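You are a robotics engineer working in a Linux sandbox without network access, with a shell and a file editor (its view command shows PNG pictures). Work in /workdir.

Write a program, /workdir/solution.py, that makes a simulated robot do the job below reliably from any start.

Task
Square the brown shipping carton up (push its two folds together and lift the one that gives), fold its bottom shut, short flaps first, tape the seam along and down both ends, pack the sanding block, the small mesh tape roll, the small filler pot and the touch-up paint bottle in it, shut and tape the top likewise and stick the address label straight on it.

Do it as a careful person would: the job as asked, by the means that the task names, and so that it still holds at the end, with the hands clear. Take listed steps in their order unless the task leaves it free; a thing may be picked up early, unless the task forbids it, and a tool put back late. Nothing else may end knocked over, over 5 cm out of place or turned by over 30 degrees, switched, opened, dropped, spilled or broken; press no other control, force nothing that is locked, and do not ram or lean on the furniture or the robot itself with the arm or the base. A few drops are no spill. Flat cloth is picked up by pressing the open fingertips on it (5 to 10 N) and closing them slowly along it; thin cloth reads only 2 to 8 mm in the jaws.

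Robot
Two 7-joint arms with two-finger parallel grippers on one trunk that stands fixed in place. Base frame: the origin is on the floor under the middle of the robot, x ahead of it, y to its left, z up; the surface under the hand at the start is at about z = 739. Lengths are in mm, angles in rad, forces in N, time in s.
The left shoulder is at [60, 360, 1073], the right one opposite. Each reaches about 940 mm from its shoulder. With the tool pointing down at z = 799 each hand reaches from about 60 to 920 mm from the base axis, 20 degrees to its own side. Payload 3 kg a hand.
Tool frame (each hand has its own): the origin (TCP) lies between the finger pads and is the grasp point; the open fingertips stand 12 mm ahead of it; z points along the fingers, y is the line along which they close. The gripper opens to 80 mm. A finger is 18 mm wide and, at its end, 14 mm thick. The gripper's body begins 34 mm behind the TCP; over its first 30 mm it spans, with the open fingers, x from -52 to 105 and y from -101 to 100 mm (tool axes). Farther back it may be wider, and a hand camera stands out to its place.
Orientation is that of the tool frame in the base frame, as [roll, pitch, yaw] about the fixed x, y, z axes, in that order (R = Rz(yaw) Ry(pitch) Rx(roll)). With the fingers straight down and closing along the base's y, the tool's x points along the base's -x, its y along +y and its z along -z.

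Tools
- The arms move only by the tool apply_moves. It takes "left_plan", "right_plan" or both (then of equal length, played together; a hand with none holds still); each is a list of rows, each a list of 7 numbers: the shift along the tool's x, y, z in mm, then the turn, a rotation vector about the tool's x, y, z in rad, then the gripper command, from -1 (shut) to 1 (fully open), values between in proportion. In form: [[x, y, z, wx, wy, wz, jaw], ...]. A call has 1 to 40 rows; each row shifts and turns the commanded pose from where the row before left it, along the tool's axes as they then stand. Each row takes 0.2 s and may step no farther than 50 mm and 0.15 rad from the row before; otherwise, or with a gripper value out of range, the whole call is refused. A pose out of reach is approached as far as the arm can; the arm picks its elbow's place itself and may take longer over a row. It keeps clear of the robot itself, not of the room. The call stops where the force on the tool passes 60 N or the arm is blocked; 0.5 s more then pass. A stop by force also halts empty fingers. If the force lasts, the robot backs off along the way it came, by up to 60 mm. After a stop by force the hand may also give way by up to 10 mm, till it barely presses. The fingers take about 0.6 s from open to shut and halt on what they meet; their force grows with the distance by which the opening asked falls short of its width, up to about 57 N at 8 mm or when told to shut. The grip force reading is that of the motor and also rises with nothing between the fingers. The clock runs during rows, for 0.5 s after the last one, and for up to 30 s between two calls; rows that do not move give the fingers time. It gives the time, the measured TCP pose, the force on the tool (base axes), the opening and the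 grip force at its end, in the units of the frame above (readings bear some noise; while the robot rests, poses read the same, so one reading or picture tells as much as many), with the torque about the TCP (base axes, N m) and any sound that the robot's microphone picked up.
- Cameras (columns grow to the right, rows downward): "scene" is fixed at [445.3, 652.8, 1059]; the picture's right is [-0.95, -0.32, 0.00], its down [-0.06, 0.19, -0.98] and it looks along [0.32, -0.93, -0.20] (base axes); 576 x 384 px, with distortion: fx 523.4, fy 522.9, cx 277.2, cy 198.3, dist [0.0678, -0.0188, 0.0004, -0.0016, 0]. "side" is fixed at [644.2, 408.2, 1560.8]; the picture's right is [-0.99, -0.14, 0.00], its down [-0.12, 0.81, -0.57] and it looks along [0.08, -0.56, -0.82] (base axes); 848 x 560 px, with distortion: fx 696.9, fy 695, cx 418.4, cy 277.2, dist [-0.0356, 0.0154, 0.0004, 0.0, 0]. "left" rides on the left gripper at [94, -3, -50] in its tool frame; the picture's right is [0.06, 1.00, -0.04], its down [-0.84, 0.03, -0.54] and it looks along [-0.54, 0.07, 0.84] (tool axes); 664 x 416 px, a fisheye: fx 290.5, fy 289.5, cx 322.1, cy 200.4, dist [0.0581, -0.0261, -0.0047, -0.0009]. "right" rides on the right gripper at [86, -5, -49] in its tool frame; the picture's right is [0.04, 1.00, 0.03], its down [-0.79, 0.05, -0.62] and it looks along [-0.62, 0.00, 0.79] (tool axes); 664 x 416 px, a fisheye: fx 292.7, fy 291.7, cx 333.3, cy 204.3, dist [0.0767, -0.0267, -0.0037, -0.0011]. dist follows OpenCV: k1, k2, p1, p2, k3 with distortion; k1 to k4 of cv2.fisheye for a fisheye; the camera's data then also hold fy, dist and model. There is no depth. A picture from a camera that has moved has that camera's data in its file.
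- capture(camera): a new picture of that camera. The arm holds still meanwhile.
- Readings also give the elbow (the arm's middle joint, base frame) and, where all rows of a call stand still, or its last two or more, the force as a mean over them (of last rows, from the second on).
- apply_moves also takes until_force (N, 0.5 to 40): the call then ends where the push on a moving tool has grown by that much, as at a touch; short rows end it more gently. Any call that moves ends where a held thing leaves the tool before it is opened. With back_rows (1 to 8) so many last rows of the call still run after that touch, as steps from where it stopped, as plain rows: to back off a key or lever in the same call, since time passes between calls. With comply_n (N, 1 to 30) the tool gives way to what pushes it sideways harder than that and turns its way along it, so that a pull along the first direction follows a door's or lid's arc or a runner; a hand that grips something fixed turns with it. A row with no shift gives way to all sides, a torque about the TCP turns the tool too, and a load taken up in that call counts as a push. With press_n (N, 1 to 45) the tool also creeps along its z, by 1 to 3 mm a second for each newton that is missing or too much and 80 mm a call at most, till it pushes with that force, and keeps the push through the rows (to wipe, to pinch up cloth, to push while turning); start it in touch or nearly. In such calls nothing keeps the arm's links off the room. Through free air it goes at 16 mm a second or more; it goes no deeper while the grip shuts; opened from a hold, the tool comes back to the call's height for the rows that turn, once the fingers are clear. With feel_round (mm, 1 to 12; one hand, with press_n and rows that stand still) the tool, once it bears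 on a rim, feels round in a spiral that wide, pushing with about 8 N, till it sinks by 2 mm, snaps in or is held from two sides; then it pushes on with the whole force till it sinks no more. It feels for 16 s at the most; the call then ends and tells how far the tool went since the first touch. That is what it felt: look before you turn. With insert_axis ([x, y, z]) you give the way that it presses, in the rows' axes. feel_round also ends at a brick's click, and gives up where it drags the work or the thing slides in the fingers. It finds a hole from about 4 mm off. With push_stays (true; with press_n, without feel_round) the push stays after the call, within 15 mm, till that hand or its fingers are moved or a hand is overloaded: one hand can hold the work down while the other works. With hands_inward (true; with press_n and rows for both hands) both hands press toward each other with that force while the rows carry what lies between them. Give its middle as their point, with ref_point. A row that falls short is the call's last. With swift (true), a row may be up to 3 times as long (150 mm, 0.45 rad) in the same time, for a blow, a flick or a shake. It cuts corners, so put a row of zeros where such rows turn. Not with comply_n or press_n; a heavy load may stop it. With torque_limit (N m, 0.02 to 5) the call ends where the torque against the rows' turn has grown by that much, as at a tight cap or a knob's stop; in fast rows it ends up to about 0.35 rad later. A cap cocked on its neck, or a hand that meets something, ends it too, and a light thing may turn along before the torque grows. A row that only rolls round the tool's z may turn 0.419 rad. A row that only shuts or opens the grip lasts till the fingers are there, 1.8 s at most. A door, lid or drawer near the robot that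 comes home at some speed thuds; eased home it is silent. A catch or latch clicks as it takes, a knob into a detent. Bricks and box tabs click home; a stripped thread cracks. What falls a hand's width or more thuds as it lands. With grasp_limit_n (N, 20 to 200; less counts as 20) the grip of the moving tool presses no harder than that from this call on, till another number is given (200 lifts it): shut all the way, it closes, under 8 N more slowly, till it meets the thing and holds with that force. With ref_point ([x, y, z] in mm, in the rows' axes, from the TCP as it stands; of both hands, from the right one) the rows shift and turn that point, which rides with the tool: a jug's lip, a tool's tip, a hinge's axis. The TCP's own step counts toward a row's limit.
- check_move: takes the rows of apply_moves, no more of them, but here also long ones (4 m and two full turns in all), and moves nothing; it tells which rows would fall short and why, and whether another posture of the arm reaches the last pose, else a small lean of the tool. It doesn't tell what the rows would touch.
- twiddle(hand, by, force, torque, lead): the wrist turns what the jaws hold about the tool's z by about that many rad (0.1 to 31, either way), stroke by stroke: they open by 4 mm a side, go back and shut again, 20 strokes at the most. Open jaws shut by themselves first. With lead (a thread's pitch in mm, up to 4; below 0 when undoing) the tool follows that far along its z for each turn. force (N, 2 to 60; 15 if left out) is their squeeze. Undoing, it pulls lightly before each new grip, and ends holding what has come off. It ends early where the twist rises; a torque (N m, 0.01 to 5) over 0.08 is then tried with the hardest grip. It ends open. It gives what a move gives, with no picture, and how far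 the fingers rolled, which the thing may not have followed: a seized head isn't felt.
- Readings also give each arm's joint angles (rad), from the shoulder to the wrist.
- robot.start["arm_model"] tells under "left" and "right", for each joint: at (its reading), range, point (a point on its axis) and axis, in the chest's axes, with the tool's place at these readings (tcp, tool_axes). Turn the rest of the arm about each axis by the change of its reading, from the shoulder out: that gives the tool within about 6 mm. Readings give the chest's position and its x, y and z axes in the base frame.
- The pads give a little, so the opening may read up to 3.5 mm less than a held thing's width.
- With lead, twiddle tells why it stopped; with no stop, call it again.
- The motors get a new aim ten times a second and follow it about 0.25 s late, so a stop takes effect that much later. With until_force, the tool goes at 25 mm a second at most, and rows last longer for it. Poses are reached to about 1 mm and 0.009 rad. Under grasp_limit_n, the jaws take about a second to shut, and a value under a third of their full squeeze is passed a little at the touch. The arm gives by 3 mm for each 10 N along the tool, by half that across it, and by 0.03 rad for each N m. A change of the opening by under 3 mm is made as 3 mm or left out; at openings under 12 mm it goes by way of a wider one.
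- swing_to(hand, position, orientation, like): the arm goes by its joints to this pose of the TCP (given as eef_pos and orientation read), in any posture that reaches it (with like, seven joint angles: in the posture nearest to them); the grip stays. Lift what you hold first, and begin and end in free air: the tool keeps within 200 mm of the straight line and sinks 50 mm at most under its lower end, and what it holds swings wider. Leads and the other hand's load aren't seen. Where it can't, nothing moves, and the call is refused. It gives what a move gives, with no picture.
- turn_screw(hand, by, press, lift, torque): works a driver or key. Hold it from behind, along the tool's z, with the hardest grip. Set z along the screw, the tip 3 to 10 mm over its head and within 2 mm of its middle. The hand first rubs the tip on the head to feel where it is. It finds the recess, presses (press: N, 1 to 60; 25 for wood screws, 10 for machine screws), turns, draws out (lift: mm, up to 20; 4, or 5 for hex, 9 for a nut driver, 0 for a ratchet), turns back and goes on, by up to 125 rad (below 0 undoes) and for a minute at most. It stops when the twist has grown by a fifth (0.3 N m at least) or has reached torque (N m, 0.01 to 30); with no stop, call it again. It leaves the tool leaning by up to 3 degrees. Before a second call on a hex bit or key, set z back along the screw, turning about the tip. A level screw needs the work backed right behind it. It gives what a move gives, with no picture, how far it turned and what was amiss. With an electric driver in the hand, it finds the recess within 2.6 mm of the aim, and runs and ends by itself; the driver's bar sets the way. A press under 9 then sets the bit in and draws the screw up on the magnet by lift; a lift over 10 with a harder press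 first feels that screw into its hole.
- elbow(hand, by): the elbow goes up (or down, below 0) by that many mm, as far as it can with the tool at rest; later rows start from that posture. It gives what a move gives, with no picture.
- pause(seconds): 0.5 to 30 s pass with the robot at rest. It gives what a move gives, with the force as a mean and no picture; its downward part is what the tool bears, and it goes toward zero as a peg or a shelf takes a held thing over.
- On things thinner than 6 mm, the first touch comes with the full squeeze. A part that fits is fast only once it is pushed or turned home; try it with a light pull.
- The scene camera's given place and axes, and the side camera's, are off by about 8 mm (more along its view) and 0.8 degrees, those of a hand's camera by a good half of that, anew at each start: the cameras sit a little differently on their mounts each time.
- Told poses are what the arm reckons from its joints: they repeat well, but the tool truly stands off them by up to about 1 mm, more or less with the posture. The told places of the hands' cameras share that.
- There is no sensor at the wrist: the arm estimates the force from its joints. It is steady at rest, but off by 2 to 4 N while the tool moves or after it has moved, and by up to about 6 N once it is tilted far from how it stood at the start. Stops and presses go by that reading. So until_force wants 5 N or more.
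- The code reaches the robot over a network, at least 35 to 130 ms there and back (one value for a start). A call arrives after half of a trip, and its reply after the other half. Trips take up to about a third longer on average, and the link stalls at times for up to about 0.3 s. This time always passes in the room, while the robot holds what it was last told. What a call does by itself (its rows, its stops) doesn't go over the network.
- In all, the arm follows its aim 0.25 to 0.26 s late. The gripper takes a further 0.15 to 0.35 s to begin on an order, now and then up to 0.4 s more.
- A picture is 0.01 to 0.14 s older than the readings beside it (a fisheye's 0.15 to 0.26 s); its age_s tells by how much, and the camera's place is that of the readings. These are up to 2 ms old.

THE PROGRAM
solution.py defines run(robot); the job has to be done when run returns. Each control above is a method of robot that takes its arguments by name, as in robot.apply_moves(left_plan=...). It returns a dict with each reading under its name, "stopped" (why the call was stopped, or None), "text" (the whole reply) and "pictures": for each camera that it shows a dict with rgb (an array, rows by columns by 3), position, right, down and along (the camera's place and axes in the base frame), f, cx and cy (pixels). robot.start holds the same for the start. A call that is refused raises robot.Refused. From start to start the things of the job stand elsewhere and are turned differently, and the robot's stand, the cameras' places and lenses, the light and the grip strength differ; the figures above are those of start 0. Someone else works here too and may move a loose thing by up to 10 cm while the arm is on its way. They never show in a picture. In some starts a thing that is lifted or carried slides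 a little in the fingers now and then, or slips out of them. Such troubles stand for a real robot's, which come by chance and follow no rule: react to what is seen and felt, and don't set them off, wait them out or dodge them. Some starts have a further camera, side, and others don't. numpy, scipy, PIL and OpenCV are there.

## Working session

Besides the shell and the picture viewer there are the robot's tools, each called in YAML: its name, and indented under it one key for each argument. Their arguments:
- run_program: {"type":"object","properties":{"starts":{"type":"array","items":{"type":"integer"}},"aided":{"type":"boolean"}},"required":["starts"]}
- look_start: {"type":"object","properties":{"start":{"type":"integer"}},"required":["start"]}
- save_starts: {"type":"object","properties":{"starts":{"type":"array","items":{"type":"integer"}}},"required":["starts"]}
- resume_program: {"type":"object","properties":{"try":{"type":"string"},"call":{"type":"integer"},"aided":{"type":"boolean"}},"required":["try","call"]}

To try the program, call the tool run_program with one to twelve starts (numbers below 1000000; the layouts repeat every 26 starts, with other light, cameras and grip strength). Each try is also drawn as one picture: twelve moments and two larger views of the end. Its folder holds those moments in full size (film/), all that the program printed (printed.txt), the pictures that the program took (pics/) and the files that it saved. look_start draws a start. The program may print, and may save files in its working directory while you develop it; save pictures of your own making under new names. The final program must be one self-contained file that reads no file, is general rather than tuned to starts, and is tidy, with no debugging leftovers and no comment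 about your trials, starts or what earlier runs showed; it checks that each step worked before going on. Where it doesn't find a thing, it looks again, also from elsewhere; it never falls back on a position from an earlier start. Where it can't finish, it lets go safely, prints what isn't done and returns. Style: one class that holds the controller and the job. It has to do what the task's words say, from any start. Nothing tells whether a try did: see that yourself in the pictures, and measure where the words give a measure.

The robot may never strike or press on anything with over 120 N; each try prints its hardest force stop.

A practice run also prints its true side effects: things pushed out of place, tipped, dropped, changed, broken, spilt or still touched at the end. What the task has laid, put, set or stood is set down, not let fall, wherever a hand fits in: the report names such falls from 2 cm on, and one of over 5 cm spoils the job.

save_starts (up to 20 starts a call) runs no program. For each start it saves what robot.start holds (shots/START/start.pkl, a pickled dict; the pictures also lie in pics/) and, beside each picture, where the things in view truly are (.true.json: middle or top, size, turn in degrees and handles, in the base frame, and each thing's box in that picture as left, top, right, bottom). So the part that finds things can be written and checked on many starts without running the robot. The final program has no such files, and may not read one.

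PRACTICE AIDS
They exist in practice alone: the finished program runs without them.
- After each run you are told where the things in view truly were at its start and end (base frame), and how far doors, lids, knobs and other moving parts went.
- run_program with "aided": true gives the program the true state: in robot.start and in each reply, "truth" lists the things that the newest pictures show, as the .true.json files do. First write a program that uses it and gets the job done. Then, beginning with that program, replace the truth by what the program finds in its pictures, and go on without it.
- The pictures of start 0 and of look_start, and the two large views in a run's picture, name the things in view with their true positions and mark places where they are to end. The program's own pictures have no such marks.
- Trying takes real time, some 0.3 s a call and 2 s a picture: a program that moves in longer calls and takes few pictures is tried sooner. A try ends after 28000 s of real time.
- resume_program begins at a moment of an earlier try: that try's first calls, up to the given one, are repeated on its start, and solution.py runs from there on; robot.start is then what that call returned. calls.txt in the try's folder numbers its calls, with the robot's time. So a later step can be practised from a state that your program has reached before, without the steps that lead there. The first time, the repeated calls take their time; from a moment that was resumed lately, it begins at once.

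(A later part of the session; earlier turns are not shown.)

```bash
cd /workdir; sed -n 420,800p dev/job.py
```

```text
        view.clear = cv2.erode(clear, np.ones((7, 7)), borderValue=0)
        return view

    def calibrate(self, views):
        """Finds how the cameras truly sit on the hands, from marks that show in several views."""
        marks, pairs = [], []
        for view in views:
            found, looks = cv2.SIFT_create(1500, contrastThreshold=.01).detectAndCompute(cv2.cvtColor(view.picture['rgb'], cv2.COLOR_RGB2GRAY), None)
            ways = rays(view, np.array([mark.pt for mark in found]) - .25)
            marks.append((ways[ways[:, 2] > .52], looks[ways[:, 2] > .52]))
        for i, j in itertools.combinations(range(len(views)), 2):
            same = np.array([(a.queryIdx, a.trainIdx) for a, b in cv2.BFMatcher().knnMatch(marks[i][1], marks[j][1], 2) if a.distance < .75 * b.distance], int).reshape(-1, 2)
            a, b = marks[i][0][same[:, 0]], marks[j][0][same[:, 1]]
            moved = np.linalg.norm(a - b, axis=1) > .03
            pairs.append((i, j, a[moved], b[moved]))

        def misses(errors):
            self.mount = dict(zip(HANDS, errors.reshape(2, 6)))
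            out = []
            for view in views:
                self.set_camera(view)
            for i, j, a, b in pairs:
                a, b, base = a @ views[i].R.T, b @ views[j].R.T, views[j].eye - views[i].eye
                m, n = np.cross(base, a), np.cross(base, b)
                out.append(300 * (m * b).sum(1) / np.sqrt((m * m + n * n).sum(1) + 1e3))
            return np.concatenate(out)
        errors = np.zeros(12)
        for gate in (15, 5, 2, 1.2):
            near = abs(misses(errors)) < gate
            errors = least_squares(lambda e: np.r_[misses(e)[near], e / 10], errors, loss='cauchy', f_scale=gate / 4).x
        misses(errors)

    def look(self, *hands):
        """Takes pictures with these hands, which stand in free air; so their aims are set to where they truly are."""
        self.call('pause', seconds=.5)
        self.aim.update({hand: self.at(hand) for hand in hands})
        return [self.view(hand, self.call('capture', camera=hand)['pictures'][hand]) for hand in hands]

    def lookout(self, x, y, up, turn=0, pitch=0):
        return pose(ELSEWHERE[self.attempt] + [x, y, self.table + up], rot(UP, turn) @ rot([0, 1, 0], pitch) @ axes(-UP, [-1, 0, 0]))

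    def bench_edges(self, numbers, eye):
        x, y, yaw = numbers
        return outline(np.linspace([0, -450, 0], [0, 450, 0], 25) @ rot(UP, -yaw) + [x, y, self.table])

    def tray_edges(self, numbers, eye):
        x, y, yaw, *larger = (*numbers, 0, 0)[:5]
        return box(np.array([x, y, self.table + 6]), (rot(UP, yaw) * [*(TRAY + larger), 6]).T, eye)

    def label_edges(self, height, numbers, eye):
        x, y, yaw = numbers
        return box(np.array([x, y, self.table + height]), (rot(UP, yaw) * [57, 38, .05]).T, eye)

    def ground(self, x, y):
        """This spot on the bench, or in the tray."""
        in_tray = outside(np.array([x, y, 0]) - [*self.tray[:2], 0], self.tray[2], TRAY + self.tray[3:]) < 0
        return np.array([x, y, self.table + 6 * in_tray])

    def good_edges(self, name, lying, numbers, eye):
        x, y, yaw, *larger = (*numbers, 0, 0, 0)[:6]
        half = np.add(SIZES[name][::-1 if lying else 1], larger) / 2
        middle, sides = self.ground(x, y) + half[2] * UP, (rot(UP, yaw) * half).T
        if name == 'block':
            return box(middle, sides, eye, 4)
        return drum(middle, sides[0], half[2], eye) if lying else drum(middle, sides[2], half[0], eye)

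    def blank_edges(self, numbers, eye):
        """The flat carton's outline and the two slots in its upper layer."""
        x, y, yaw, rise = (*numbers, 0)[:4]
        top = [(-34, 136, 12), (202, 136, 13), (202, -136, 13), (-34, -136, 12)], [(-36, 132, 12), (-202, 132, 7), (-202, -132, 7), (-36, -132, 12)]
        lines = [leg for part in top for leg in zip(part, part[1:])] + [((u, 52 * s, 12), (u, 132 * s, 12)) for u in (-36.5, -32) for s in (-1, 1)]
        return np.concatenate([outline(np.linspace(a, b, 9)) for a, b in lines]) @ rot(UP, 90 - yaw) + [x, y, self.table + rise]

    def carton_edges(self, bent, numbers, eye):
        """The standing carton's walls, and those of its upper flaps that aren't named as bent."""
        x, y, yaw, skew = numbers
        ways = np.array([rot(UP, yaw + 90 - 90 * i + skew * (1 - i % 2))[:, 0] for i in range(4)])
        edges = []
        for i, flap in enumerate(FLAPS):
            out, half, low = (123.5, 85, 5) if i % 2 else (88.5, 120, 0)
            foot = np.array([x, y, self.table + low]) + out * ways[i] + np.outer([-half, half], ways[i - 1])
            top = foot + (self.rim - 1.6 * low + (0 if flap in bent else 85 - low)) * UP
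            facing = (eye - foot[0]) @ ways[i] > 0
            for line in (top, foot, *zip(foot, top)):
                edges.append(outline(np.linspace(*line, 8)) + (0 if facing or line is top else np.nan))
        return np.concatenate(edges)

    def gun_edges(self, numbers, eye):
        """Handle, roll, hub and roller of the lying tape gun; the numbers are the roll's place and the nose's direction."""
        middle, (x, y, z) = np.array([*numbers[:2], self.table + 29]), rot(UP, numbers[2]).T
        return np.concatenate([box(middle - 126 * x - 26 * y, [62 * x, 10 * y, 14 * z], eye), drum(middle, 25 * z, 54.5, eye),
                               ring(middle + 25 * z, 37.5 * x, 37.5 * y), drum(middle + 109 * x - 62 * y, 26 * z, 12.5, eye)])

    def handle_edges(self, numbers, eye):
        """The long edges of the held gun's handle; the numbers are the tool's y and z of its axis at x = 30 and at x = 110."""
        tool = self.at('right')
        axis = np.linspace([30, *numbers[:2]], [110, *numbers[2:]], 14)
        return np.concatenate([outline(axis + [0, side, -14.5]) for side in (-10, 10)]) @ tool[:3, :3].T + tool[:3, 3]

    def find(self, name, views, model, height, yaws, spread):
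        """Searches the bench for a thing whose top is at about this height, and gives its model's numbers."""
        guess, score = sweep(views, self.table + height, model, yaws, {name if name in TINTS else 'any': (0, 33)})
        numbers, clarity = fit(views, model, np.pad(guess, (0, len(spread) - 3)), spread)
        check(score > .04 and clarity > .42, f'the {name} was not found')
        return numbers

    def confirm(self, name, views, model, numbers, spread, least):
        """Measures a thing anew from close by, where it was seen before."""
        numbers, clarity = fit(views, model, numbers, spread)
        check(clarity > least, f'the {name} is not where it was')
        return numbers

    def find_good(self, name, views):
        """Finds a good on any face; a lying one is measured as a box, its width along its axis. Bottle and pot are white below their lids."""
        found, least = None, .42
        for white, lying in itertools.product([False, True] if name in ('bottle', 'pot') else [False], (False, True)):
            if white and least > .8:
                break
            size, circular, model = SIZES[name][::-1 if lying else 1], name != 'block' and not lying, partial(self.good_edges, name, lying)
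            patches = {'white': (0, 20), name: (0, 45)} if white else {name: (20, 27) if name == 'roll' and circular else (0, 20)}
            guess, score = sweep(views, self.table + 6 + size[2] / (1 + lying), model, [0] if circular else range(0, 180, 6), patches)
            if lying:
                guess, _ = best_fit(views, model, [[*guess[:2], yaw] for yaw in range(0, 180, 20)], [24, 24, 14])
            numbers, clarity = fit(views, model, [*guess, 0, 0, 0], [10, 10, 8, 8, 10, 8])
            if score > .04 and clarity > least:
                width, length, height = size + numbers[3:] + [1.5, 1.5, 2 * (name == 'block')]
                found, least = Thing(model=model, numbers=numbers, place=self.ground(*numbers[:2]) + height * UP, yaw=numbers[2],
                                     width=width, length=width if circular else length, height=height), 1.2 * clarity
        check(found, f'the {name} was not found')
        return found

    def find_gun(self, views):
        return self.find('tape gun', views, self.gun_edges, 50, range(-180, 180, 4), [10, 10, 5])

    def survey(self):
        views = []
        for left, right in (((520, 250, 280), (520, -450, 280)), ((640, 60, 240, -60), (660, -500, 220, -50)),
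                            ((680, 180, 200, 50), (640, -360, 240, 60)), ((600, 60, 270, 0, 22), (640, -330, 270, 0, 22))):
            self.go(self.lookout(*left), self.lookout(*right), jaw={'left': 80, 'right': 80})
            views += self.look(*HANDS)
        self.calibrate(views)
        *centre, yaw, rise = self.find('flat carton', views, self.blank_edges, 11, range(-70, 71, 2), [14, 14, 3, 16])
        self.table += rise
        self.place(centre, yaw)
        x, y, yaw = self.find("bench's edge", views, self.bench_edges, 0, np.arange(-20, 20.1, .5), [8, 1, 1])
        self.edge, self.inward = np.array([x, y, 0]), rot(UP, yaw)[:, 0]
        self.tray = self.find('tray', views[::2], self.tray_edges, 10, range(0, 180, 3), [14, 14, 3, 14, 16])
        self.goods = {name: self.find_good(name, views[::2]) for name in SIZES}
        self.gun = self.gun_home = self.find_gun(views[1::2])

    def locate(self, bent, *hands):
        """Measures where the standing carton is, with these flaps bent; a free left hand looks again from elsewhere if need be."""
        model, views, lookout = partial(self.carton_edges, bent), [], self.aim['left']
        for shift in ELSEWHERE[:3 if 'left' in hands else 1]:
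            if shift.any():
                self.go(left=shifted(lookout, shift))
            views += self.look(*hands)
            for offsets, least in (((0, -55, 55), .46), ((0, -55, 55, -110, 110), .38)):
                guesses = [[*self.spot(right, away, 0)[:2], self.yaw + turn, -3 if self.rim == UPSIDE_DOWN else 2]
                           for turn, right, away in itertools.product((0, -20, 20), offsets, offsets)]
                numbers, clarity = fit(views, model, best_fit(views, model, guesses, [36, 36, 12, 1.5], .65)[0], [8, 8, 3, 1])
                if clarity > least:
                    self.place(numbers, numbers[2])
                    return views
        check(False, "the carton doesn't show as it should stand")

    # ---- the carton's frame

    def place(self, centre, yaw):
        self.centre, self.yaw = np.array([centre[0], centre[1], self.table]), yaw
        self.v = np.array([cos(yaw), sin(yaw), 0])
        self.u = np.cross(self.v, UP)

    def spot(self, right, away, up):
        return self.centre + right * self.u + away * self.v + up * UP

    def across(self, lean=0, pitch=0):
        """Fingers down, closing across the carton; lean moves the wrist right, pitch toward the robot."""
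        return rot(self.v, lean) @ rot(self.u, pitch) @ axes(-UP, -self.v)

    def along(self, side, lean=0, pitch=0):
        """Fingers down, closing along the carton, the camera and the lean toward that side."""
        return rot(self.v, side * lean) @ rot(self.u, pitch) @ axes(-UP, side * self.u)

    def aside(self, side):
        """Where a hand waits, with the carton in view."""
        return pose(max(self.site, self.centre, key=lambda p: -side * p[1]) + [-120, -side * 240 + 30, self.rim + 170], axes(-UP, [-1, 0, 0]))

    def ready(self):
        self.both(self.aside, jaw={'left': 80, 'right': 80})
        for hand in HANDS:
            self.unwind(hand, self.aim[hand])

    # ---- squaring up

    def erect(self):
        self.insist(self.take_folds)
        self.square()
        self.brace()
        self.steer()

    def choose_site(self):
        """A place that both arms reach well, within the flat carton's own outline or well clear of the goods."""
        turn = abs(self.yaw - WORK_YAW)
        room = 190 - 89 * cos(turn) - 124 * sin(turn)
        spots = np.array([self.spot(a, b, 0) for a in np.arange(-200, room, 4) for b in range(-150, 1, 5)])
        stretch = np.linalg.norm((spots - self.shoulder['left'])[:, :2], axis=1)
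        gaps = {name: outside(g.place - spots, WORK_YAW, [130, 89]) for name, g in self.goods.items()}
        crowded = np.maximum(np.minimum((self.centre - spots) @ self.u - room, 125 - np.min(list(gaps.values()), axis=0)), 110 - gaps['block'])
        cost = (5 * np.maximum(88 - (spots - self.edge) @ self.inward, 0) + 5 * np.maximum(crowded, 0) + np.maximum(2 * (stretch - 758), .5 * (758 - stretch))
                + .5 * abs(645 - spots[:, 0]) + 3 * np.maximum(606 - spots[:, 0], 0) + .1 * np.linalg.norm(spots - self.centre, axis=1))
        self.site = spots[cost.argmin()]

    def plan_room(self):
        """Chooses where along the left fold to take hold, and how far to slide the flat carton for both hands to get at it."""
        right, away, hook = np.meshgrid(np.arange(-40, 61, 5), np.arange(-100, 21, 5), np.arange(-40, 41, 5))

        def crowding(discs, us, vs, margin):
            total = 0
            for place, r in discs:
                a, b = (place - self.centre) @ self.u - right, (place - self.centre) @ self.v - away
                total = total + np.maximum(margin + r - np.hypot(a - np.clip(a, *us), b - np.clip(b, *vs)), 0)
            return total
        middle = self.spot(right[..., None], away[..., None], 0)
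        finger = middle - 221 * self.u + (hook[..., None] + 8) * self.v
        wrist = finger + 21 * self.u - 80 * self.v
        tall = [(g.place, g.width / 2) for name, g in self.goods.items() if name != 'block']
        gun = [(x, -26, 12) for x in range(-177, -60, 20)] + [(0, 0, 54), (63, -40, 25), (107, -60, 13), (95, -35, 8)]
        gun = [([*self.gun[:2], 0] + rot(UP, self.gun[2]) @ [x, y, 0], r) for x, y, r in gun]
        cost = (crowding(tall, (-280, -200), (hook - 45, hook + 15), 8) + crowding(gun, (0, 205), (-136, 136), 8)
                + crowding(gun, (200, 232), (hook / 3 - 42, hook / 3 + 42), 8)
                + np.maximum(20 - outside(finger - [*self.tray[:2], 0], self.tray[2], TRAY + self.tray[3:]), 0)
                + np.maximum(np.linalg.norm((wrist - self.shoulder['left'])[..., :2], axis=-1) - 765, 0)
                + 2 * np.maximum(85 - (middle - self.edge) @ self.inward, 0) + .5 * np.maximum(-.4 * away - right, 0)
                + .05 * np.hypot(right, away) + .3 * np.maximum(away, 0) + 3 * (np.hypot(right, away) > 0) + .02 * abs(hook + 15))
        right, away, self.hook = (float(a.flat[cost.argmin()]) for a in (right, away, hook))
        return right, away

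    def slide(self, right, away):
        """Slides the flat carton over the bench, the right fingertips pressed on it."""
        def finger(aside, up):
            return pose(self.spot(aside, 0, 8 + up), self.across(), (0, 0, 12))
        self.go(left=pose(self.spot(min(right, 0) - 300, -130, 280), self.across()))
        self.go(right=[finger(0, 100), finger(0, 20)], jaw={'right': 80})
        self.go(right=finger(0, 0), speed=50)
        self.bear('right', 14)
        self.go(right=[shifted(self.aim['right'], right * self.u + away * self.v + up * UP) for up in (0, 25)], speed=50)
        self.go(right=finger(100, 190))
        self.place(self.spot(right, away, 0), self.yaw)

    def lifter(self, right, up, lean):
        """The left hand with the inner edge of its left fingertip there."""
        return pose(self.spot(right, self.hook, up), self.across(-lean, 20), (8, 40, 12))

    def stop(self, right, up, lean):
        """The right hand with the left edges of both fingertips there."""
        return pose(self.spot(right, self.hook / 3, up), self.along(1, lean), (-9, 0, 12))

    def take_folds(self):
        """Finds everything, and feels for the bench beside the flat carton's two folds."""
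        self.survey()
        self.choose_site()
        for _ in range(2):
            right, away = self.plan_room()
            if right or away:
                self.slide(right, away)
                self.survey()
        self.go([self.lifter(-205, up, 7) for up in (120, 80)], [self.stop(217, up, -18) for up in (120, 80)], jaw={'right': 50})
        self.confirm('flat carton', self.look(*HANDS), self.blank_edges, [*self.centre[:2], self.yaw], [6, 6, 1.5], .42)
        check(not self.go(self.lifter(-212, 9, 7), self.stop(215, 7, -18), until_force=9), 'something is in the way beside the folds')
        levels = self.touch('left', self.lifter(-212, 2, 7)), self.touch('right', self.stop(215, 0, -18))
        check(np.ptp(levels) < 5, 'a finger came down on something other than the bench')
        self.table = self.site[2] = self.table + np.mean(levels)
        self.place(self.centre, self.yaw)

    def square(self):
        """Pushes the folds together and lifts the left one, till the carton lies as a square tube under the left hand."""
        def arc(t, press=0):
            foot = np.interp(t, [15, 25, 40, 65], [205, 150, 85, 10])
            squeeze = np.interp(t, [13, 25, 45], [8, 4, 3])
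            lean = np.interp(t, [15, 35, 45, 68, 82, 90], [-18, -6, 3, 22, 24, 37])
            climb = max(0, 117 * sin(lean) - 55 * cos(lean) - 3)
            heel = max(0, 43 * cos(lean) - 52 * sin(lean) - (43 * sin(lean) + 52 * cos(lean)) * cos(t) / sin(t))
            return (self.lifter(foot - 170 - (240 - squeeze) * cos(t), 4 + (240 - squeeze) * sin(t) - press, np.interp(t, [13, 40, 55, 73], [7, 20, 20, 5])),
                    self.stop(foot + 4 * sin(t) - (squeeze + climb) * cos(t) + heel + 2 * (lean < -10), 4.5 + 18 * max(0, sin(lean)) + climb, lean))
        self.go(self.lifter(-212, 2.5, 7), self.stop(215, 2.5, -18), speed=60)
        for squeeze, lift in ((4, 0), (5, 10), (7, 55), (10, 55), (12, 55)):
            self.go(self.lifter(squeeze - 205, 2.5 + lift, 7), self.stop(208 - squeeze, 2.5, -18), speed=40)
        self.go(*map(list, zip(*[arc(t) for t in range(15, 71, 5)], arc(74), arc(74, 4))), speed=80)
        self.go(*map(list, zip(*[arc(t, 4) for t in (78, 82, 86, 90)])), speed=80)
        self.bear('left', 18)
        self.place(self.spot(-73, 0, 0), self.yaw)

    def brace(self):
        """Creases the upper short flap of the bottom into the tube, where it keeps the tube from falling flat again."""
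        def presser(right, up):
            return pose(self.spot(right, 0, up), self.along(1, 40), (9, 0, 12))

        def folder(t, off=0):
            return pose(self.spot(0, -46 - 50 * cos(t) - (2 + off) * sin(t), 246 - 50 * sin(t) + (2 + off) * cos(t)), self.along(-1, 0, 40), (0, -40, 12))
        self.go(right=[shifted(self.aim['right'], 15 * self.u), presser(125, 275), presser(61, 275)], jaw={'right': 70})
        self.go(right=[presser(61, 247), presser(62, 239)], speed=60)
        self.bear('right', 19)
        ways_out = 6 * UP, 27 * UP - 15 * self.u, 52 * UP - 60 * self.v - 40 * self.u
        self.go(left=[shifted(self.aim['left'], by) for by in ways_out] + [shifted(folder(0, 40), -60 * self.u), folder(0, 20)])
        self.go(left=[folder(t) for t in range(0, 101, 10)], speed=80)
        self.go(left=[folder(t, 10) for t in range(100, 19, -20)] + [folder(0, 40), self.aside(-1)])
        self.go(right=[presser(37, 245), presser(37, 280), presser(170, 280)], speed=150)

    def steer(self):
        """Pinches the lying tube's right flap and slides the tube to the site."""
        def pinch(up):
            return pose(self.spot(65, -108, 234 + up), self.across(-5))
        self.go(right=[pinch(70), pinch(0)], jaw={'right': 80})
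        self.go(jaw={'right': 0}, wait=3)
        check(self.gap('right') > 1, "the carton didn't stay open")
        self.place(self.site + 18 * self.u, WORK_YAW)
        self.go(right=pinch(0), speed=80, turn=.4)
        self.go(jaw={'right': 60}, wait=2)
        self.go(right=pinch(70))
        self.place(self.site, WORK_YAW)

    # ---- turning

    def tip(self, depth, height, grip, roll, slant, site):
        """Takes the carton between both hands, gives it a quarter turn with its near side going up, and sets it down at the site."""
        def clamp(side, out, turned, lift=0):
            middle = self.spot(0, 0, (height * cos(turned) + depth * sin(turned)) / 2 + lift)
            R = rot(self.u, -turned - roll) @ axes(self.v * sin(slant) - side * self.u * cos(slant), -self.v)
            return pose(middle + rot(self.u, -turned) @ (side * (89 + out) * self.u + grip[0] * self.v + grip[1] * UP), R, (9, 0, 12))
        self.both(lambda s: [clamp(s, 70, 90 - roll, 120), clamp(s, 60, 0, 45), clamp(s, 40, 0)], jaw={'left': 0, 'right': 80})
        self.both(lambda s: clamp(s, -8, 0), speed=60)
        check((self.force('right') - self.force('left')) @ self.u > 8, "the hands don't feel the carton between them")
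        self.both(lambda s: clamp(s, -8, 0, 25))
        self.place(site, WORK_YAW)
        self.both(lambda s: [clamp(s, -8, t, 25) for t in range(0, 91, 15)])
        self.both(lambda s: [clamp(s, -8, 90, -2), clamp(s, 25, 90)], speed=60)
        self.both(lambda s: [clamp(s, 60, 90, 30), clamp(s, 70, 90 - roll, 170)])

    def stand(self):
        """Stands the tube on its top flaps, far enough out for the right arm to get the tape gun behind it."""
        self.tip(271, 248, (-9, 57), 0, 13, self.site + max(645 - self.site[0], 0) * self.v)

    def turn_over(self):
        self.ready()
        self.locate(FLAPS, *HANDS)
        self.tip(248, 188, (-52, 58), 60, 4, self.site)
        self.tip(188, 248, (-22, 51), 0, 14, self.site)
        self.rim = UPRIGHT

    # ---- folding

    def fold(self):
        self.fold_short()
        self.fold_long()

    def fold_short(self):
        """Folds both short flaps in, and leaves the right hand holding them down."""
        def point(end, right, r, t, off):
            return self.spot(right, end * (122 - r * sin(t) + (2 + off) * cos(t)), self.rim - 4.5 + r * cos(t) + (2 + off) * sin(t))

        def near(t, off=0):
            r, edge = (77, 54) if t < 60 else (63, 40)
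            return pose(point(-1, -30, r, t, off), rot(UP, -15) @ self.along(-1, 5, 30), (0, edge, 12))

        def far(t, off=0):
            return pose(point(1, 45, 78, t, off), self.along(1, 3, np.interp(t, [30, 80], [12, 0])), (0, -40, 12))

        def pin(t, off=0):
            return pose(point(1, 45, 55, t, off), self.along(1, 5), (0, 12, 12))
        self.ready()
        if self.rim == UPSIDE_DOWN:
            self.locate(['far'], *HANDS)
            self.go(right=[shifted(pin(45, 15), 70 * UP), pin(45, 15)], jaw={'right': 0})
            self.go(right=[pin(t) for t in range(50, 91, 10)] + [pin(90, -5)], speed=80)
            self.locate(['far'], 'left')
            self.go(left=[shifted(near(0, 50), 60 * UP - 60 * self.u), near(0, 30)])
            self.go(left=[near(t) for t in range(0, 91, 10)] + [near(90, -2)], speed=80)
            self.go(right=[pin(60, 5), shifted(pin(45, 15), 25 * UP)])
            self.go(right=shifted(far(35), 20 * UP), jaw={'right': 80}, wait=2)
        else:
```

```bash
cd /workdir && sed -n 800,1160p dev/job.py
```

```text
        else:
            self.locate([], *HANDS)
            self.go([shifted(near(0, 50), 60 * UP - 60 * self.u), near(0, 20)], [shifted(far(0, 20), 50 * UP), far(0, 20)])
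            self.go([near(t) for t in range(0, 41, 10)], [far(t) for t in range(0, 41, 10)], speed=80)
            self.go(left=[near(t) for t in range(50, 91, 10)] + [near(90, -2)], speed=80)
        self.go(right=[far(t) for t in range(40, 91, 10)] + [far(90, -2)], speed=80)
        self.go(left=[shifted(near(90, 10), -8 * self.v), shifted(near(90, 30), -70 * self.v),
                      pose(self.spot(-70, -160, self.rim + 125), self.along(-1, 25, 15)), self.aside(-1)])
        self.locate(['far', 'near'], 'left')

    def fold_long(self):
        """Creases both long flaps down over the short ones; they spring half open again, but keep the short ones in."""
        def folder(side, t, off):
            r, edge = (79, -9) if t < 60 else (61, 9)
            point = self.spot(side * (87 - r * sin(t) + (2 + off) * cos(t)), 0, self.rim + r * cos(t) + (2 + off) * sin(t))
            return pose(point, self.along(side, 35 - 5 * side), (edge, 0, 12))
        self.go(left=[shifted(folder(-1, 0, 60), 40 * UP - 40 * self.v), folder(-1, 0, 30)])
        self.go(left=[folder(-1, t, -3) for t in range(0, 91, 10)] + [folder(-1, 90, -6)], speed=80)
        self.go(right=[shifted(self.aim['right'], 110 * UP), shifted(folder(1, 0, 40), 60 * UP), folder(1, 0, 25)])
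        self.go(right=[folder(1, t, -3) for t in range(0, 91, 10)], speed=80)
        check(max(self.give(hand)[2] for hand in HANDS) < 15, "the long flaps don't go down")
        self.both(lambda s: [folder(s, t, 3) for t in (80, 60, 40, 20)] + [shifted(folder(s, 0, 40), 80 * UP)])

    # ---- taping

    def seal(self):
        check(self.roller is None, 'the tape gun could not be laid back')
        self.ready()
        self.fetch_gun()
        self.shut()
        self.tape()
        self.return_gun()
        self.inspect_tape()

    def over_gun(self, up, steep=0):
        """The right hand this far above its grip on the lying gun, with the gun's nose turned down by so many degrees."""
        nose, side, _ = rot(UP, self.gun[2]).T
        return pose([*self.gun[:2], self.table + 29 + up] - 70 * nose - 26 * side, rot(side, steep) @ axes(-UP, -nose))

    def gun_pose(self, away, up, steep, right=0):
        """The right hand with the gun's roller there, this far above the rim, and its nose so many degrees down."""
        return pose(self.spot(right, away, self.rim + up), rot(self.u, -steep) @ axes(-self.u, -self.v), self.roller)

    def gun_way(self):
        """How the gun comes off the bench: with its nose down, its weight doesn't twist it in the fingers."""
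        lift = [self.over_gun(up, steep) for up, steep in ((5, 0), (26, 7), (70, 20), (170, 30))]
        back = unit([*(self.shoulder['right'][:2] - self.gun[:2]), 0])
        return [shifted(T, max(self.stretch(T, 'right') - 700, 0) * back) for T in lift] + [pose(self.spot(310, 60, 260), self.across(0, -30))]

    def check_seat(self):
        """Sees that the front and the back of the gun's handle lie as deep in the hand as they were gripped."""
        numbers, _ = best_fit(self.look('right'), self.handle_edges, [[0, z, 0, z] for z in (0, 12, 24)], [5, 9, 6, 12])
        check(abs(numbers[1::2]).max() < 6, 'the tape gun has moved in the fingers')

    def fetch_gun(self):
        self.go(right=[pose(self.spot(220, -100, 330), self.across(25)), shifted(self.over_gun(180), ELSEWHERE[self.attempt])], jaw={'right': 80})
        views = self.look('right')
        if self.attempt:
            for x, y in ((640, -380), (760, -240)):
                self.go(right=self.lookout(x, y, 320))
                views += self.look('right')
        self.gun = self.find_gun(views)
        self.go(right=[self.over_gun(self.aim['right'][2, 3] - self.table - 40), self.over_gun(70)])
        self.confirm('tape gun', self.look('right'), self.gun_edges, self.gun, [6, 6, 3], .3)
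        self.go(right=self.over_gun(48), jaw={'right': 40}, wait=2)
        check(not self.go(right=self.over_gun(0), until_force=10), "something is in the way of the tape gun's handle")
        self.go(jaw={'right': 0}, wait=3, grasp_limit_n=200)
        check(15 < self.gap('right') < 28, "the fingers missed the tape gun's handle")
        self.roller = ROLLER
        self.go(right=self.gun_way(), speed=120, turn=.45)
        self.gun = self.gun_home
        self.check_seat()
        self.go(right=self.gun_pose(120, 280 - self.rim, 45, 220), speed=120, turn=.45)

    def return_gun(self):
        self.go(right=self.gun_way()[:0:-1], speed=130, turn=.5)
        self.roller = None
        self.go(right=[self.over_gun(5), self.over_gun(0)], until_force=15)
        self.go(jaw={'right': 40}, wait=3)
        self.go(right=self.over_gun(250))

    def shut(self):
        """Presses both long flaps down with the left fingers, which close as the flaps' edges come together."""
        def presser(up):
            return pose(self.spot(0, 10, self.rim + up), rot(UP, -35) @ self.across(0, 22), (9, 0, 12))
        self.go(left=self.aside(-1), jaw={'left': 80})
        self.locate(FLAPS, 'left')
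        self.go(left=[pose(self.spot(-170, -60, self.rim + 150), self.across(-25)), presser(110), presser(70)])
        for up, jaw in ((50, 80), (42, 69), (34, 58), (23, 48), (-6, 42)):
            self.go(left=presser(up), jaw={'left': jaw}, speed=30)
        check(self.give('left')[2] < 14, "the flaps don't shut")
        self.check_seat()
        self.locate(FLAPS, 'right')

    def roll_on(self, way, inward, speed):
        """Runs the gun's roller along the way, and again more firmly if no tape is heard to come off the roll."""
        for deeper in (0, 4, 8):
            if deeper:
                self.go(right=[shifted(T, -22 * inward) for T in way[::-1]], speed=80)
            self.heard = []
            self.go(right=[shifted(T, deeper * inward) for T in way], speed=speed)
            if 'rip' in self.heard:
                return
        check(False, "the tape doesn't stick")

    def tape(self):
        """Tapes up the far end, along the seam and down the near end, and tilts the gun's blade through the tape."""
        def steady(up):
            return pose(self.spot(-62, 0, self.rim + up), self.along(-1, 38), (9, 0, 12))

        def drift():
            return (self.at('right') - self.aim['right'])[:3] @ [*self.roller, 1]
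        gun = self.gun_pose
        self.go(right=[gun(130, 70, 50, 150), gun(156, 10, 68, 40), gun(150, -46, 84)])
        self.aim['right'] = shifted(self.aim['right'], drift())
        self.roll_on([gun(124, -46, 84), gun(124, -5, 84)], -self.v, 20)
        self.roll_on([gun(125, 4, 84), gun(123, 15, 84), gun(116, 15, 84), gun(111, 9.5, 83), gun(80, 9.5, 80)], -UP, 30)
        self.roller = self.roller - [self.give('right')[2] - 4, 0, 0]
        self.go(left=[shifted(self.aim['left'], 30 * UP), shifted(steady(40), -20 * self.u)])
        self.go(left=[steady(20), steady(-6)], jaw={'left': 80}, speed=40)
        self.go(right=[gun(75, 10, 79), gun(30, 10, 70), gun(-70, 9, 42)], speed=70)
        self.aim['right'] = shifted(self.aim['right'], drift() @ self.v * self.v)
        corner = [gun(-122 - 22 * sin(t), 1 + 8 * cos(t), 38 - t / 3) for t in (0, 30, 60, 90)]
        self.go(right=corner + [gun(-136, -7, 7), gun(-125, -10, 7)], speed=50)
        self.roll_on([gun(-125, -10, 7), gun(-125, -41, 7)], self.v, 40)
        for steep in range(49, 62, 3):
            if 'snap' not in self.heard:
                self.go(right=[gun(-124, -41, t) for t in range(14 if steep == 49 else steep, steep + 1, 7)], speed=120)
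        self.go(right=shifted(self.aim['right'], -33 * self.v), speed=80)
        self.go([steady(30), shifted(steady(120), -150 * self.u)], [gun(-150, 40, 55, 100), gun(0, 100, 20, 250)])
        self.go(left=self.aside(-1))
        check('snap' in self.heard, "the tape wasn't cut")

    def inspect_tape(self):
        """Looks for the tape down the near end, along the seam and down the far end."""
        lookout = pose(self.spot(70, 150, self.rim + 100), rot(self.u, 20) @ rot(UP, 60) @ self.along(1))
        self.go(right=[pose(self.spot(220, 0, self.rim + 130), self.along(1)), lookout], jaw={'right': 80})
        near, far = self.locate(FLAPS, *HANDS)[-2:]
        self.go(right=pose(self.spot(200, 0, self.rim + 150), self.along(1)))
        tints = [self.tape_tint(view, end, -down) for view, end in ((near, -124), (far, 124)) for down in (14, 30)]
        tints += [max(self.tape_tint(view, away, 2) for view in (near, far)) for away in range(-110, 111, 20)]
        check(min(tints) > .08, 'some of the tape is missing')

    def tape_tint(self, view, away, up):
        """How much less blue than the card beside it the tape's track shows at this place."""
        strips = [self.spot(np.arange(right, right + 20, 2)[:, None], away, self.rim + up) for right in (-60, -10, 40)]
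        left, track, right = sample(view.tone, pixels(view, strips))[..., 2].mean(1)
        return (left + right) / 2 - track

    # ---- packing

    def clearance(self, T, jaw, things):
        """How far the hand at this pose keeps from these upright things."""
        parts = [(x, s * (jaw / 2 + y), z) for x in (-10, 0, 10) for s in (-1, 1) for y, z in ((0, 12), (14, 12), (21, -6), (26, -20))]
        parts += [(s * x, y, z) for s in (-1, 1) for y in range(-100, 101, 20) for x, z in ((21, -34), (32, -55), (32, -100))]
        parts += [(x, y, z) for x in (-52, 75, 108) for y in (-16, 16) for z in (-43, -85)]
        parts += [(50 * cos(t), 50 * sin(t), z) for t in range(0, 360, 30) for z in (-130, -170)]
        points = np.array(parts) @ T[:3, :3].T + T[:3, 3]
        least = 99
        for thing in things:
            radius = thing.width / 2 * (thing.width == thing.length)
            beside = outside(points - thing.place, thing.yaw, [thing.width / 2 - radius, thing.length / 2 - radius]) - radius
            least = min(least, np.maximum(beside, (points - thing.place)[:, 2]).min())
        return least

    def carton(self, right, away, height):
        return Thing(place=self.spot(right, away, height), width=248, length=178, yaw=self.yaw)

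    def drag(self, right):
        """Slides the open carton to the right by its right flap."""
        def pinch(up):
            return pose(self.spot(87, 0, self.rim + 60 + up), self.across())
        self.go(right=[pinch(90), pinch(0)], speed=120)
        self.go(jaw={'right': 0}, wait=3)
        check(self.gap('right') > 1, "the fingers missed the carton's flap")
        self.place(self.spot(right, 0, 0), self.yaw)
        self.go(right=pinch(0), speed=50)
        self.go(jaw={'right': 80}, wait=3)
        self.go(right=[pinch(90), self.aside(1)])
        self.locate([], 'right')

    def plan_grip(self, name):
        """The most upright grip on this good that is within reach and clear of other things, its lean, and how far the carton has to give way."""
        thing = self.goods[name]
        others = [g for g in self.goods.values() if g is not thing]
        turns = np.arange(-100, 151, 10) if thing.width == thing.length else (thing.yaw - self.yaw) % 180 - np.array([0, 180])
        choices = sorted((abs(tilt) + .5 * abs(lean - 6) + .05 * abs(turn - 45) + shift / 4, turn, lean, tilt, shift)
                         for turn in turns if -110 < turn < 160 for lean in range(-12, 25, 6) for tilt in range(-18, 19, 3) for shift in (0, 60, 120))
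        best = [np.inf]
        for cost, turn, lean, tilt, shift in choices:
            depth = min(3 if name == 'roll' else 7, thing.height - 15 - 48 * sin(abs(tilt)) - 9 * sin(abs(lean)))
            grip = pose(thing.place - depth * UP, rot(UP, turn) @ self.along(-1, lean, tilt))
            cost += 5 * max(0, self.stretch(grip) - 708)
            if cost < best[0] and self.stretch(grip) < 730 and self.clearance(grip, 80, [self.carton(shift, 0, 190)]) > 8:
                cost += 5 * max(0, 10 - self.clearance(grip, thing.width + 14, others))
                best = min(best, (cost, grip, lean, shift), key=lambda choice: choice[0])
        check(best[1:], f"the hand can't get at the {name}")
        return best[1:]

    def topple(self, grip):
        """Lays the block flat that stands on its edge between the open fingers, by pushing its top toward the tray's middle."""
        way = unit(grip[:3, 1] * [1, 1, 0] * ((self.tray[:2] - grip[:2, 3]) @ grip[:2, 1]))
        self.go(left=[shifted(grip, by * way + up * UP) for by, up in ((15, 12), (27, 12), (40, 17), (70, 20))], until_force=15)

    def pick(self, name):
        """Takes a good off the tray or the bench; gives how far it hangs below the grip, and the hand's lean that holds it upright."""
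        views, places = [], [(self.tray, 45), (self.tray, -45), (self.spot(-150, 60, 0), -45), (self.spot(-200, -60, 0), 0)]
        for (x, y, *_), turn in places[:4 if self.attempt else 2]:
            self.go(left=self.lookout(x - 70 * cos(turn), y - 70 * sin(turn), 270, turn), jaw={'left': 80})
            views += self.look('left')
        self.goods = {other: self.find_good(other, views) for other in self.goods}
        thing, (grip, lean, shift) = self.goods[name], self.plan_grip(name)
        if shift:
            self.drag(shift)
        above = shifted(grip, (self.table + 270 - grip[2, 3]) * UP - 20 * unit((grip[:3, 3] - self.shoulder['left']) * [1, 1, 0]))
        self.go(left=above)
        check(not self.go(left=shifted(grip, 50 * UP), until_force=15), f'something is in the way above the {name}')
        numbers = self.confirm(name, self.look('left'), thing.model, thing.numbers, [6, 6, 4, 2, 2, 2], .5 if self.attempt < 2 else .15)
        grip = shifted(grip, [*(numbers - thing.numbers)[:2], 0])
        if name == 'block' and thing.height > thing.width:
            self.topple(grip)
            check(False, 'the block stood on its edge')
        self.go(left=shifted(grip, 35 * UP), jaw={'left': min(thing.width + 14, 80)}, wait=1)
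        if self.go(left=grip, until_force=10):
            short = (self.at('left') - grip)[2, 3]
            check(short < 6, f'something is in the way beside the {name}')
            grip = shifted(grip, (short + 2) * UP)
            self.go(left=grip)
        self.go(jaw={'left': 0}, wait=2, grasp_limit_n=20)
        check(thing.width / 2 < self.gap('left') < thing.width + 9, f'the fingers missed the {name}')
        self.go(left=shifted(grip, 70 * UP), speed=100)
        self.locate([], 'right')
        if (self.centre - self.site) @ self.u > 35:
            self.go(left=above)
            self.drag((self.site - self.centre) @ self.u)
        self.go(left=[above, pose(self.spot(-88, 0, 280), self.across())])
        self.unwind('left', pose(self.spot(-170, -80, 330), self.across()))
        check(self.gap('left') > thing.width / 2, f'the {name} slipped out of the fingers')
        return grip[2, 3] - thing.place[2] + thing.height, lean

    def stow(self, name, side, away, tilt):
        """Sets a good down in the carton, the hand's camera toward that side; the block goes on top of the pot."""
        def inside(up, share=1):
            return pose(self.spot(-side * (27 + 1.1 * lean * share), away * share, up), self.along(side, lean * share, tilt * share))
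        if name in self.packed:
            return
        self.ready()
        self.locate([], *HANDS)
        hang, lean = self.pick(name)
        lean = np.clip(lean, 6, 6 if name == 'block' else 9)
        low = hang + 4 + (self.packed['pot'].height if name == 'block' else -.5 * min(tilt, 0))
        while tilt < -10 and self.stretch(inside(low)) > 710:
            tilt, away = tilt + 1, away + 1
        self.packed[name] = self.goods.pop(name)
        self.go(left=[inside(260, 0), inside(135, 0), inside(115), inside(low + 22)], speed=120)
        self.go(left=inside(min(low - 6, 50)), speed=15, until_force=6)
        self.go(jaw={'left': 80 if name == 'bottle' else self.packed[name].width + 8}, wait=2)
        self.go(left=[inside(115), inside(135, 0), inside(270, 0)], speed=150)
        self.go(left=pose(self.spot(-100, 0, 290), self.across()))

    def pack(self):
        for berth in (('roll', -1, -34, -20), ('bottle', -1, 21, 7), ('pot', 1, -3, 0), ('block', 1, -3, 0)):
            self.insist(self.stow, *berth)

    # ---- labelling

    def label(self):
        if not self.labelled():
            self.take_label()
            self.lay_label()
            check(self.labelled(), "the label didn't reach the carton")
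        self.press_label()
        wanted = [*self.spot(44, 2, 0)[:2], self.yaw]
        off = self.confirm('label', self.look('right'), partial(self.label_edges, self.rim + 2), wanted, [25, 25, 12], .9) - wanted
        print(f'The label sits {np.hypot(*off[:2]):.0f} mm from the middle of the flap, turned by {abs(off[2]):.1f} degrees.')

    def labelled(self):
        self.ready()
        return shows_paper(self.locate(FLAPS, *HANDS)[-1], self.spot(44, 15, self.rim))

    def shove(self, left):
        """Pushes the shut carton to the left, with both right fingertips on its wall."""
        def pusher(right, up):
            return pose(self.spot(89 + right, 0, self.rim + up), self.along(1, 10), (-9, 0, 12))
        self.go(left=pose(self.spot(-300 - left, -130, 280), self.across()))
        self.go(right=[pusher(15, 100), pusher(15, 20)])
        self.go(right=[pusher(15, -36), pusher(-left, -36), pusher(15 - left, -36)], speed=50)
        self.go(right=pusher(15 - left, 150))
        self.place(self.spot(-left, 0, 0), self.yaw)
        self.ready()
        self.locate(FLAPS, *HANDS)

    def take_label(self):
        """Pinches the end that overhangs the feeder; first pushes the carton away if the hand has no room for that."""
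        def taker(back, up):
            return pose(middle - (32 + back) * way + up * UP, axes(way * cos(51) - UP * sin(51), np.cross(way, UP)), (0, 0, 12))

        def room(left):
            return self.clearance(taker(22, 0), 30, [self.carton(-left, 0, self.rim + 2)])
        views, model = [], partial(self.label_edges, FEEDER)
        for y in (-260, -420):
            self.go(right=self.lookout(750, y, 270, 0, -17))
            views += self.look('right')
        x, y, yaw = self.find('label', views, model, FEEDER, range(-60, 61, 4), [10, 10, 5])
        self.go(right=self.lookout(x - 70 * cos(yaw), y - 70 * sin(yaw), FEEDER + 100, yaw, -17))
        views = self.look('right')
        x, y, yaw = self.confirm('label', views, model, [x, y, yaw], [10, 10, 5], .9)
        middle, way = np.array([x, y, self.table + FEEDER]), rot(UP, yaw)[:, 0]
        check(shows_paper(views[0], middle), 'there is no label on the feeder')
        if room(0) < 8:
            self.shove(next((left for left in range(10, 180, 5) if room(left) > 12), 180))
            check(room(0) > 5, 'the carton is in the way of the hand')
        self.go(right=[taker(40, 170), taker(24, 25)], jaw={'right': 30})
        self.confirm('label', self.look('right'), model, [x, y, yaw], [8, 8, 3], .5)
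        self.go(right=[taker(24, -3), taker(3, -3), taker(-2, 14)], speed=60)
        self.go(jaw={'right': 0}, wait=3)
        check(self.gap('right') < 3, 'the fingers hold more than the label')
        self.go(right=[taker(5, 35), taker(25, 150)], speed=100)

    def lay_label(self):
        """Lays the label on the right flap, far end first, and lets go while the left hand holds that end."""
        def layer(away, up, lean=0):
            return pose(self.spot(44 + lean, away + 8, self.rim + up), self.along(1, lean, 40), (0, 0, 12))

        def holder(up):
            return pose(self.spot(19, 46, self.rim + up), rot(UP, -33) @ self.along(-1, 25, 16), (9, 0, 12))
        self.locate(FLAPS, 'left')
        self.go(right=layer(-3, 130))
        self.go(shifted(holder(60), -110 * self.u), layer(-3, 90), jaw={'left': 0})
        self.go(right=[layer(-4, 82), layer(-27, 52), layer(-37, 24)], speed=40)
        self.go(left=[holder(35), holder(-1)], speed=80)
        self.bear('left', 12)
        self.go(jaw={'right': 14}, wait=3)
        self.go(right=[layer(-54, 33, 5), layer(-74, 38, 14), layer(-88, 60, 24)], speed=40)
        self.go([holder(30), shifted(holder(90), -130 * self.u)], [layer(-88, 70, 24), layer(-60, 160, 24)])

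    def press_label(self):
        def presser(away, up):
            return pose(self.spot(44, away + 8, self.rim + up), self.across(), (0, 0, 12))
        self.go(right=presser(34, 40), jaw={'right': 30})
        self.go(right=[presser(away, up) for away in (34, -4, -42) for up in (14, -2, -2, 14)], speed=60)
        self.go(right=presser(-50, 110), jaw={'right': 80})


def run(robot):
    Packer(robot).work()
```

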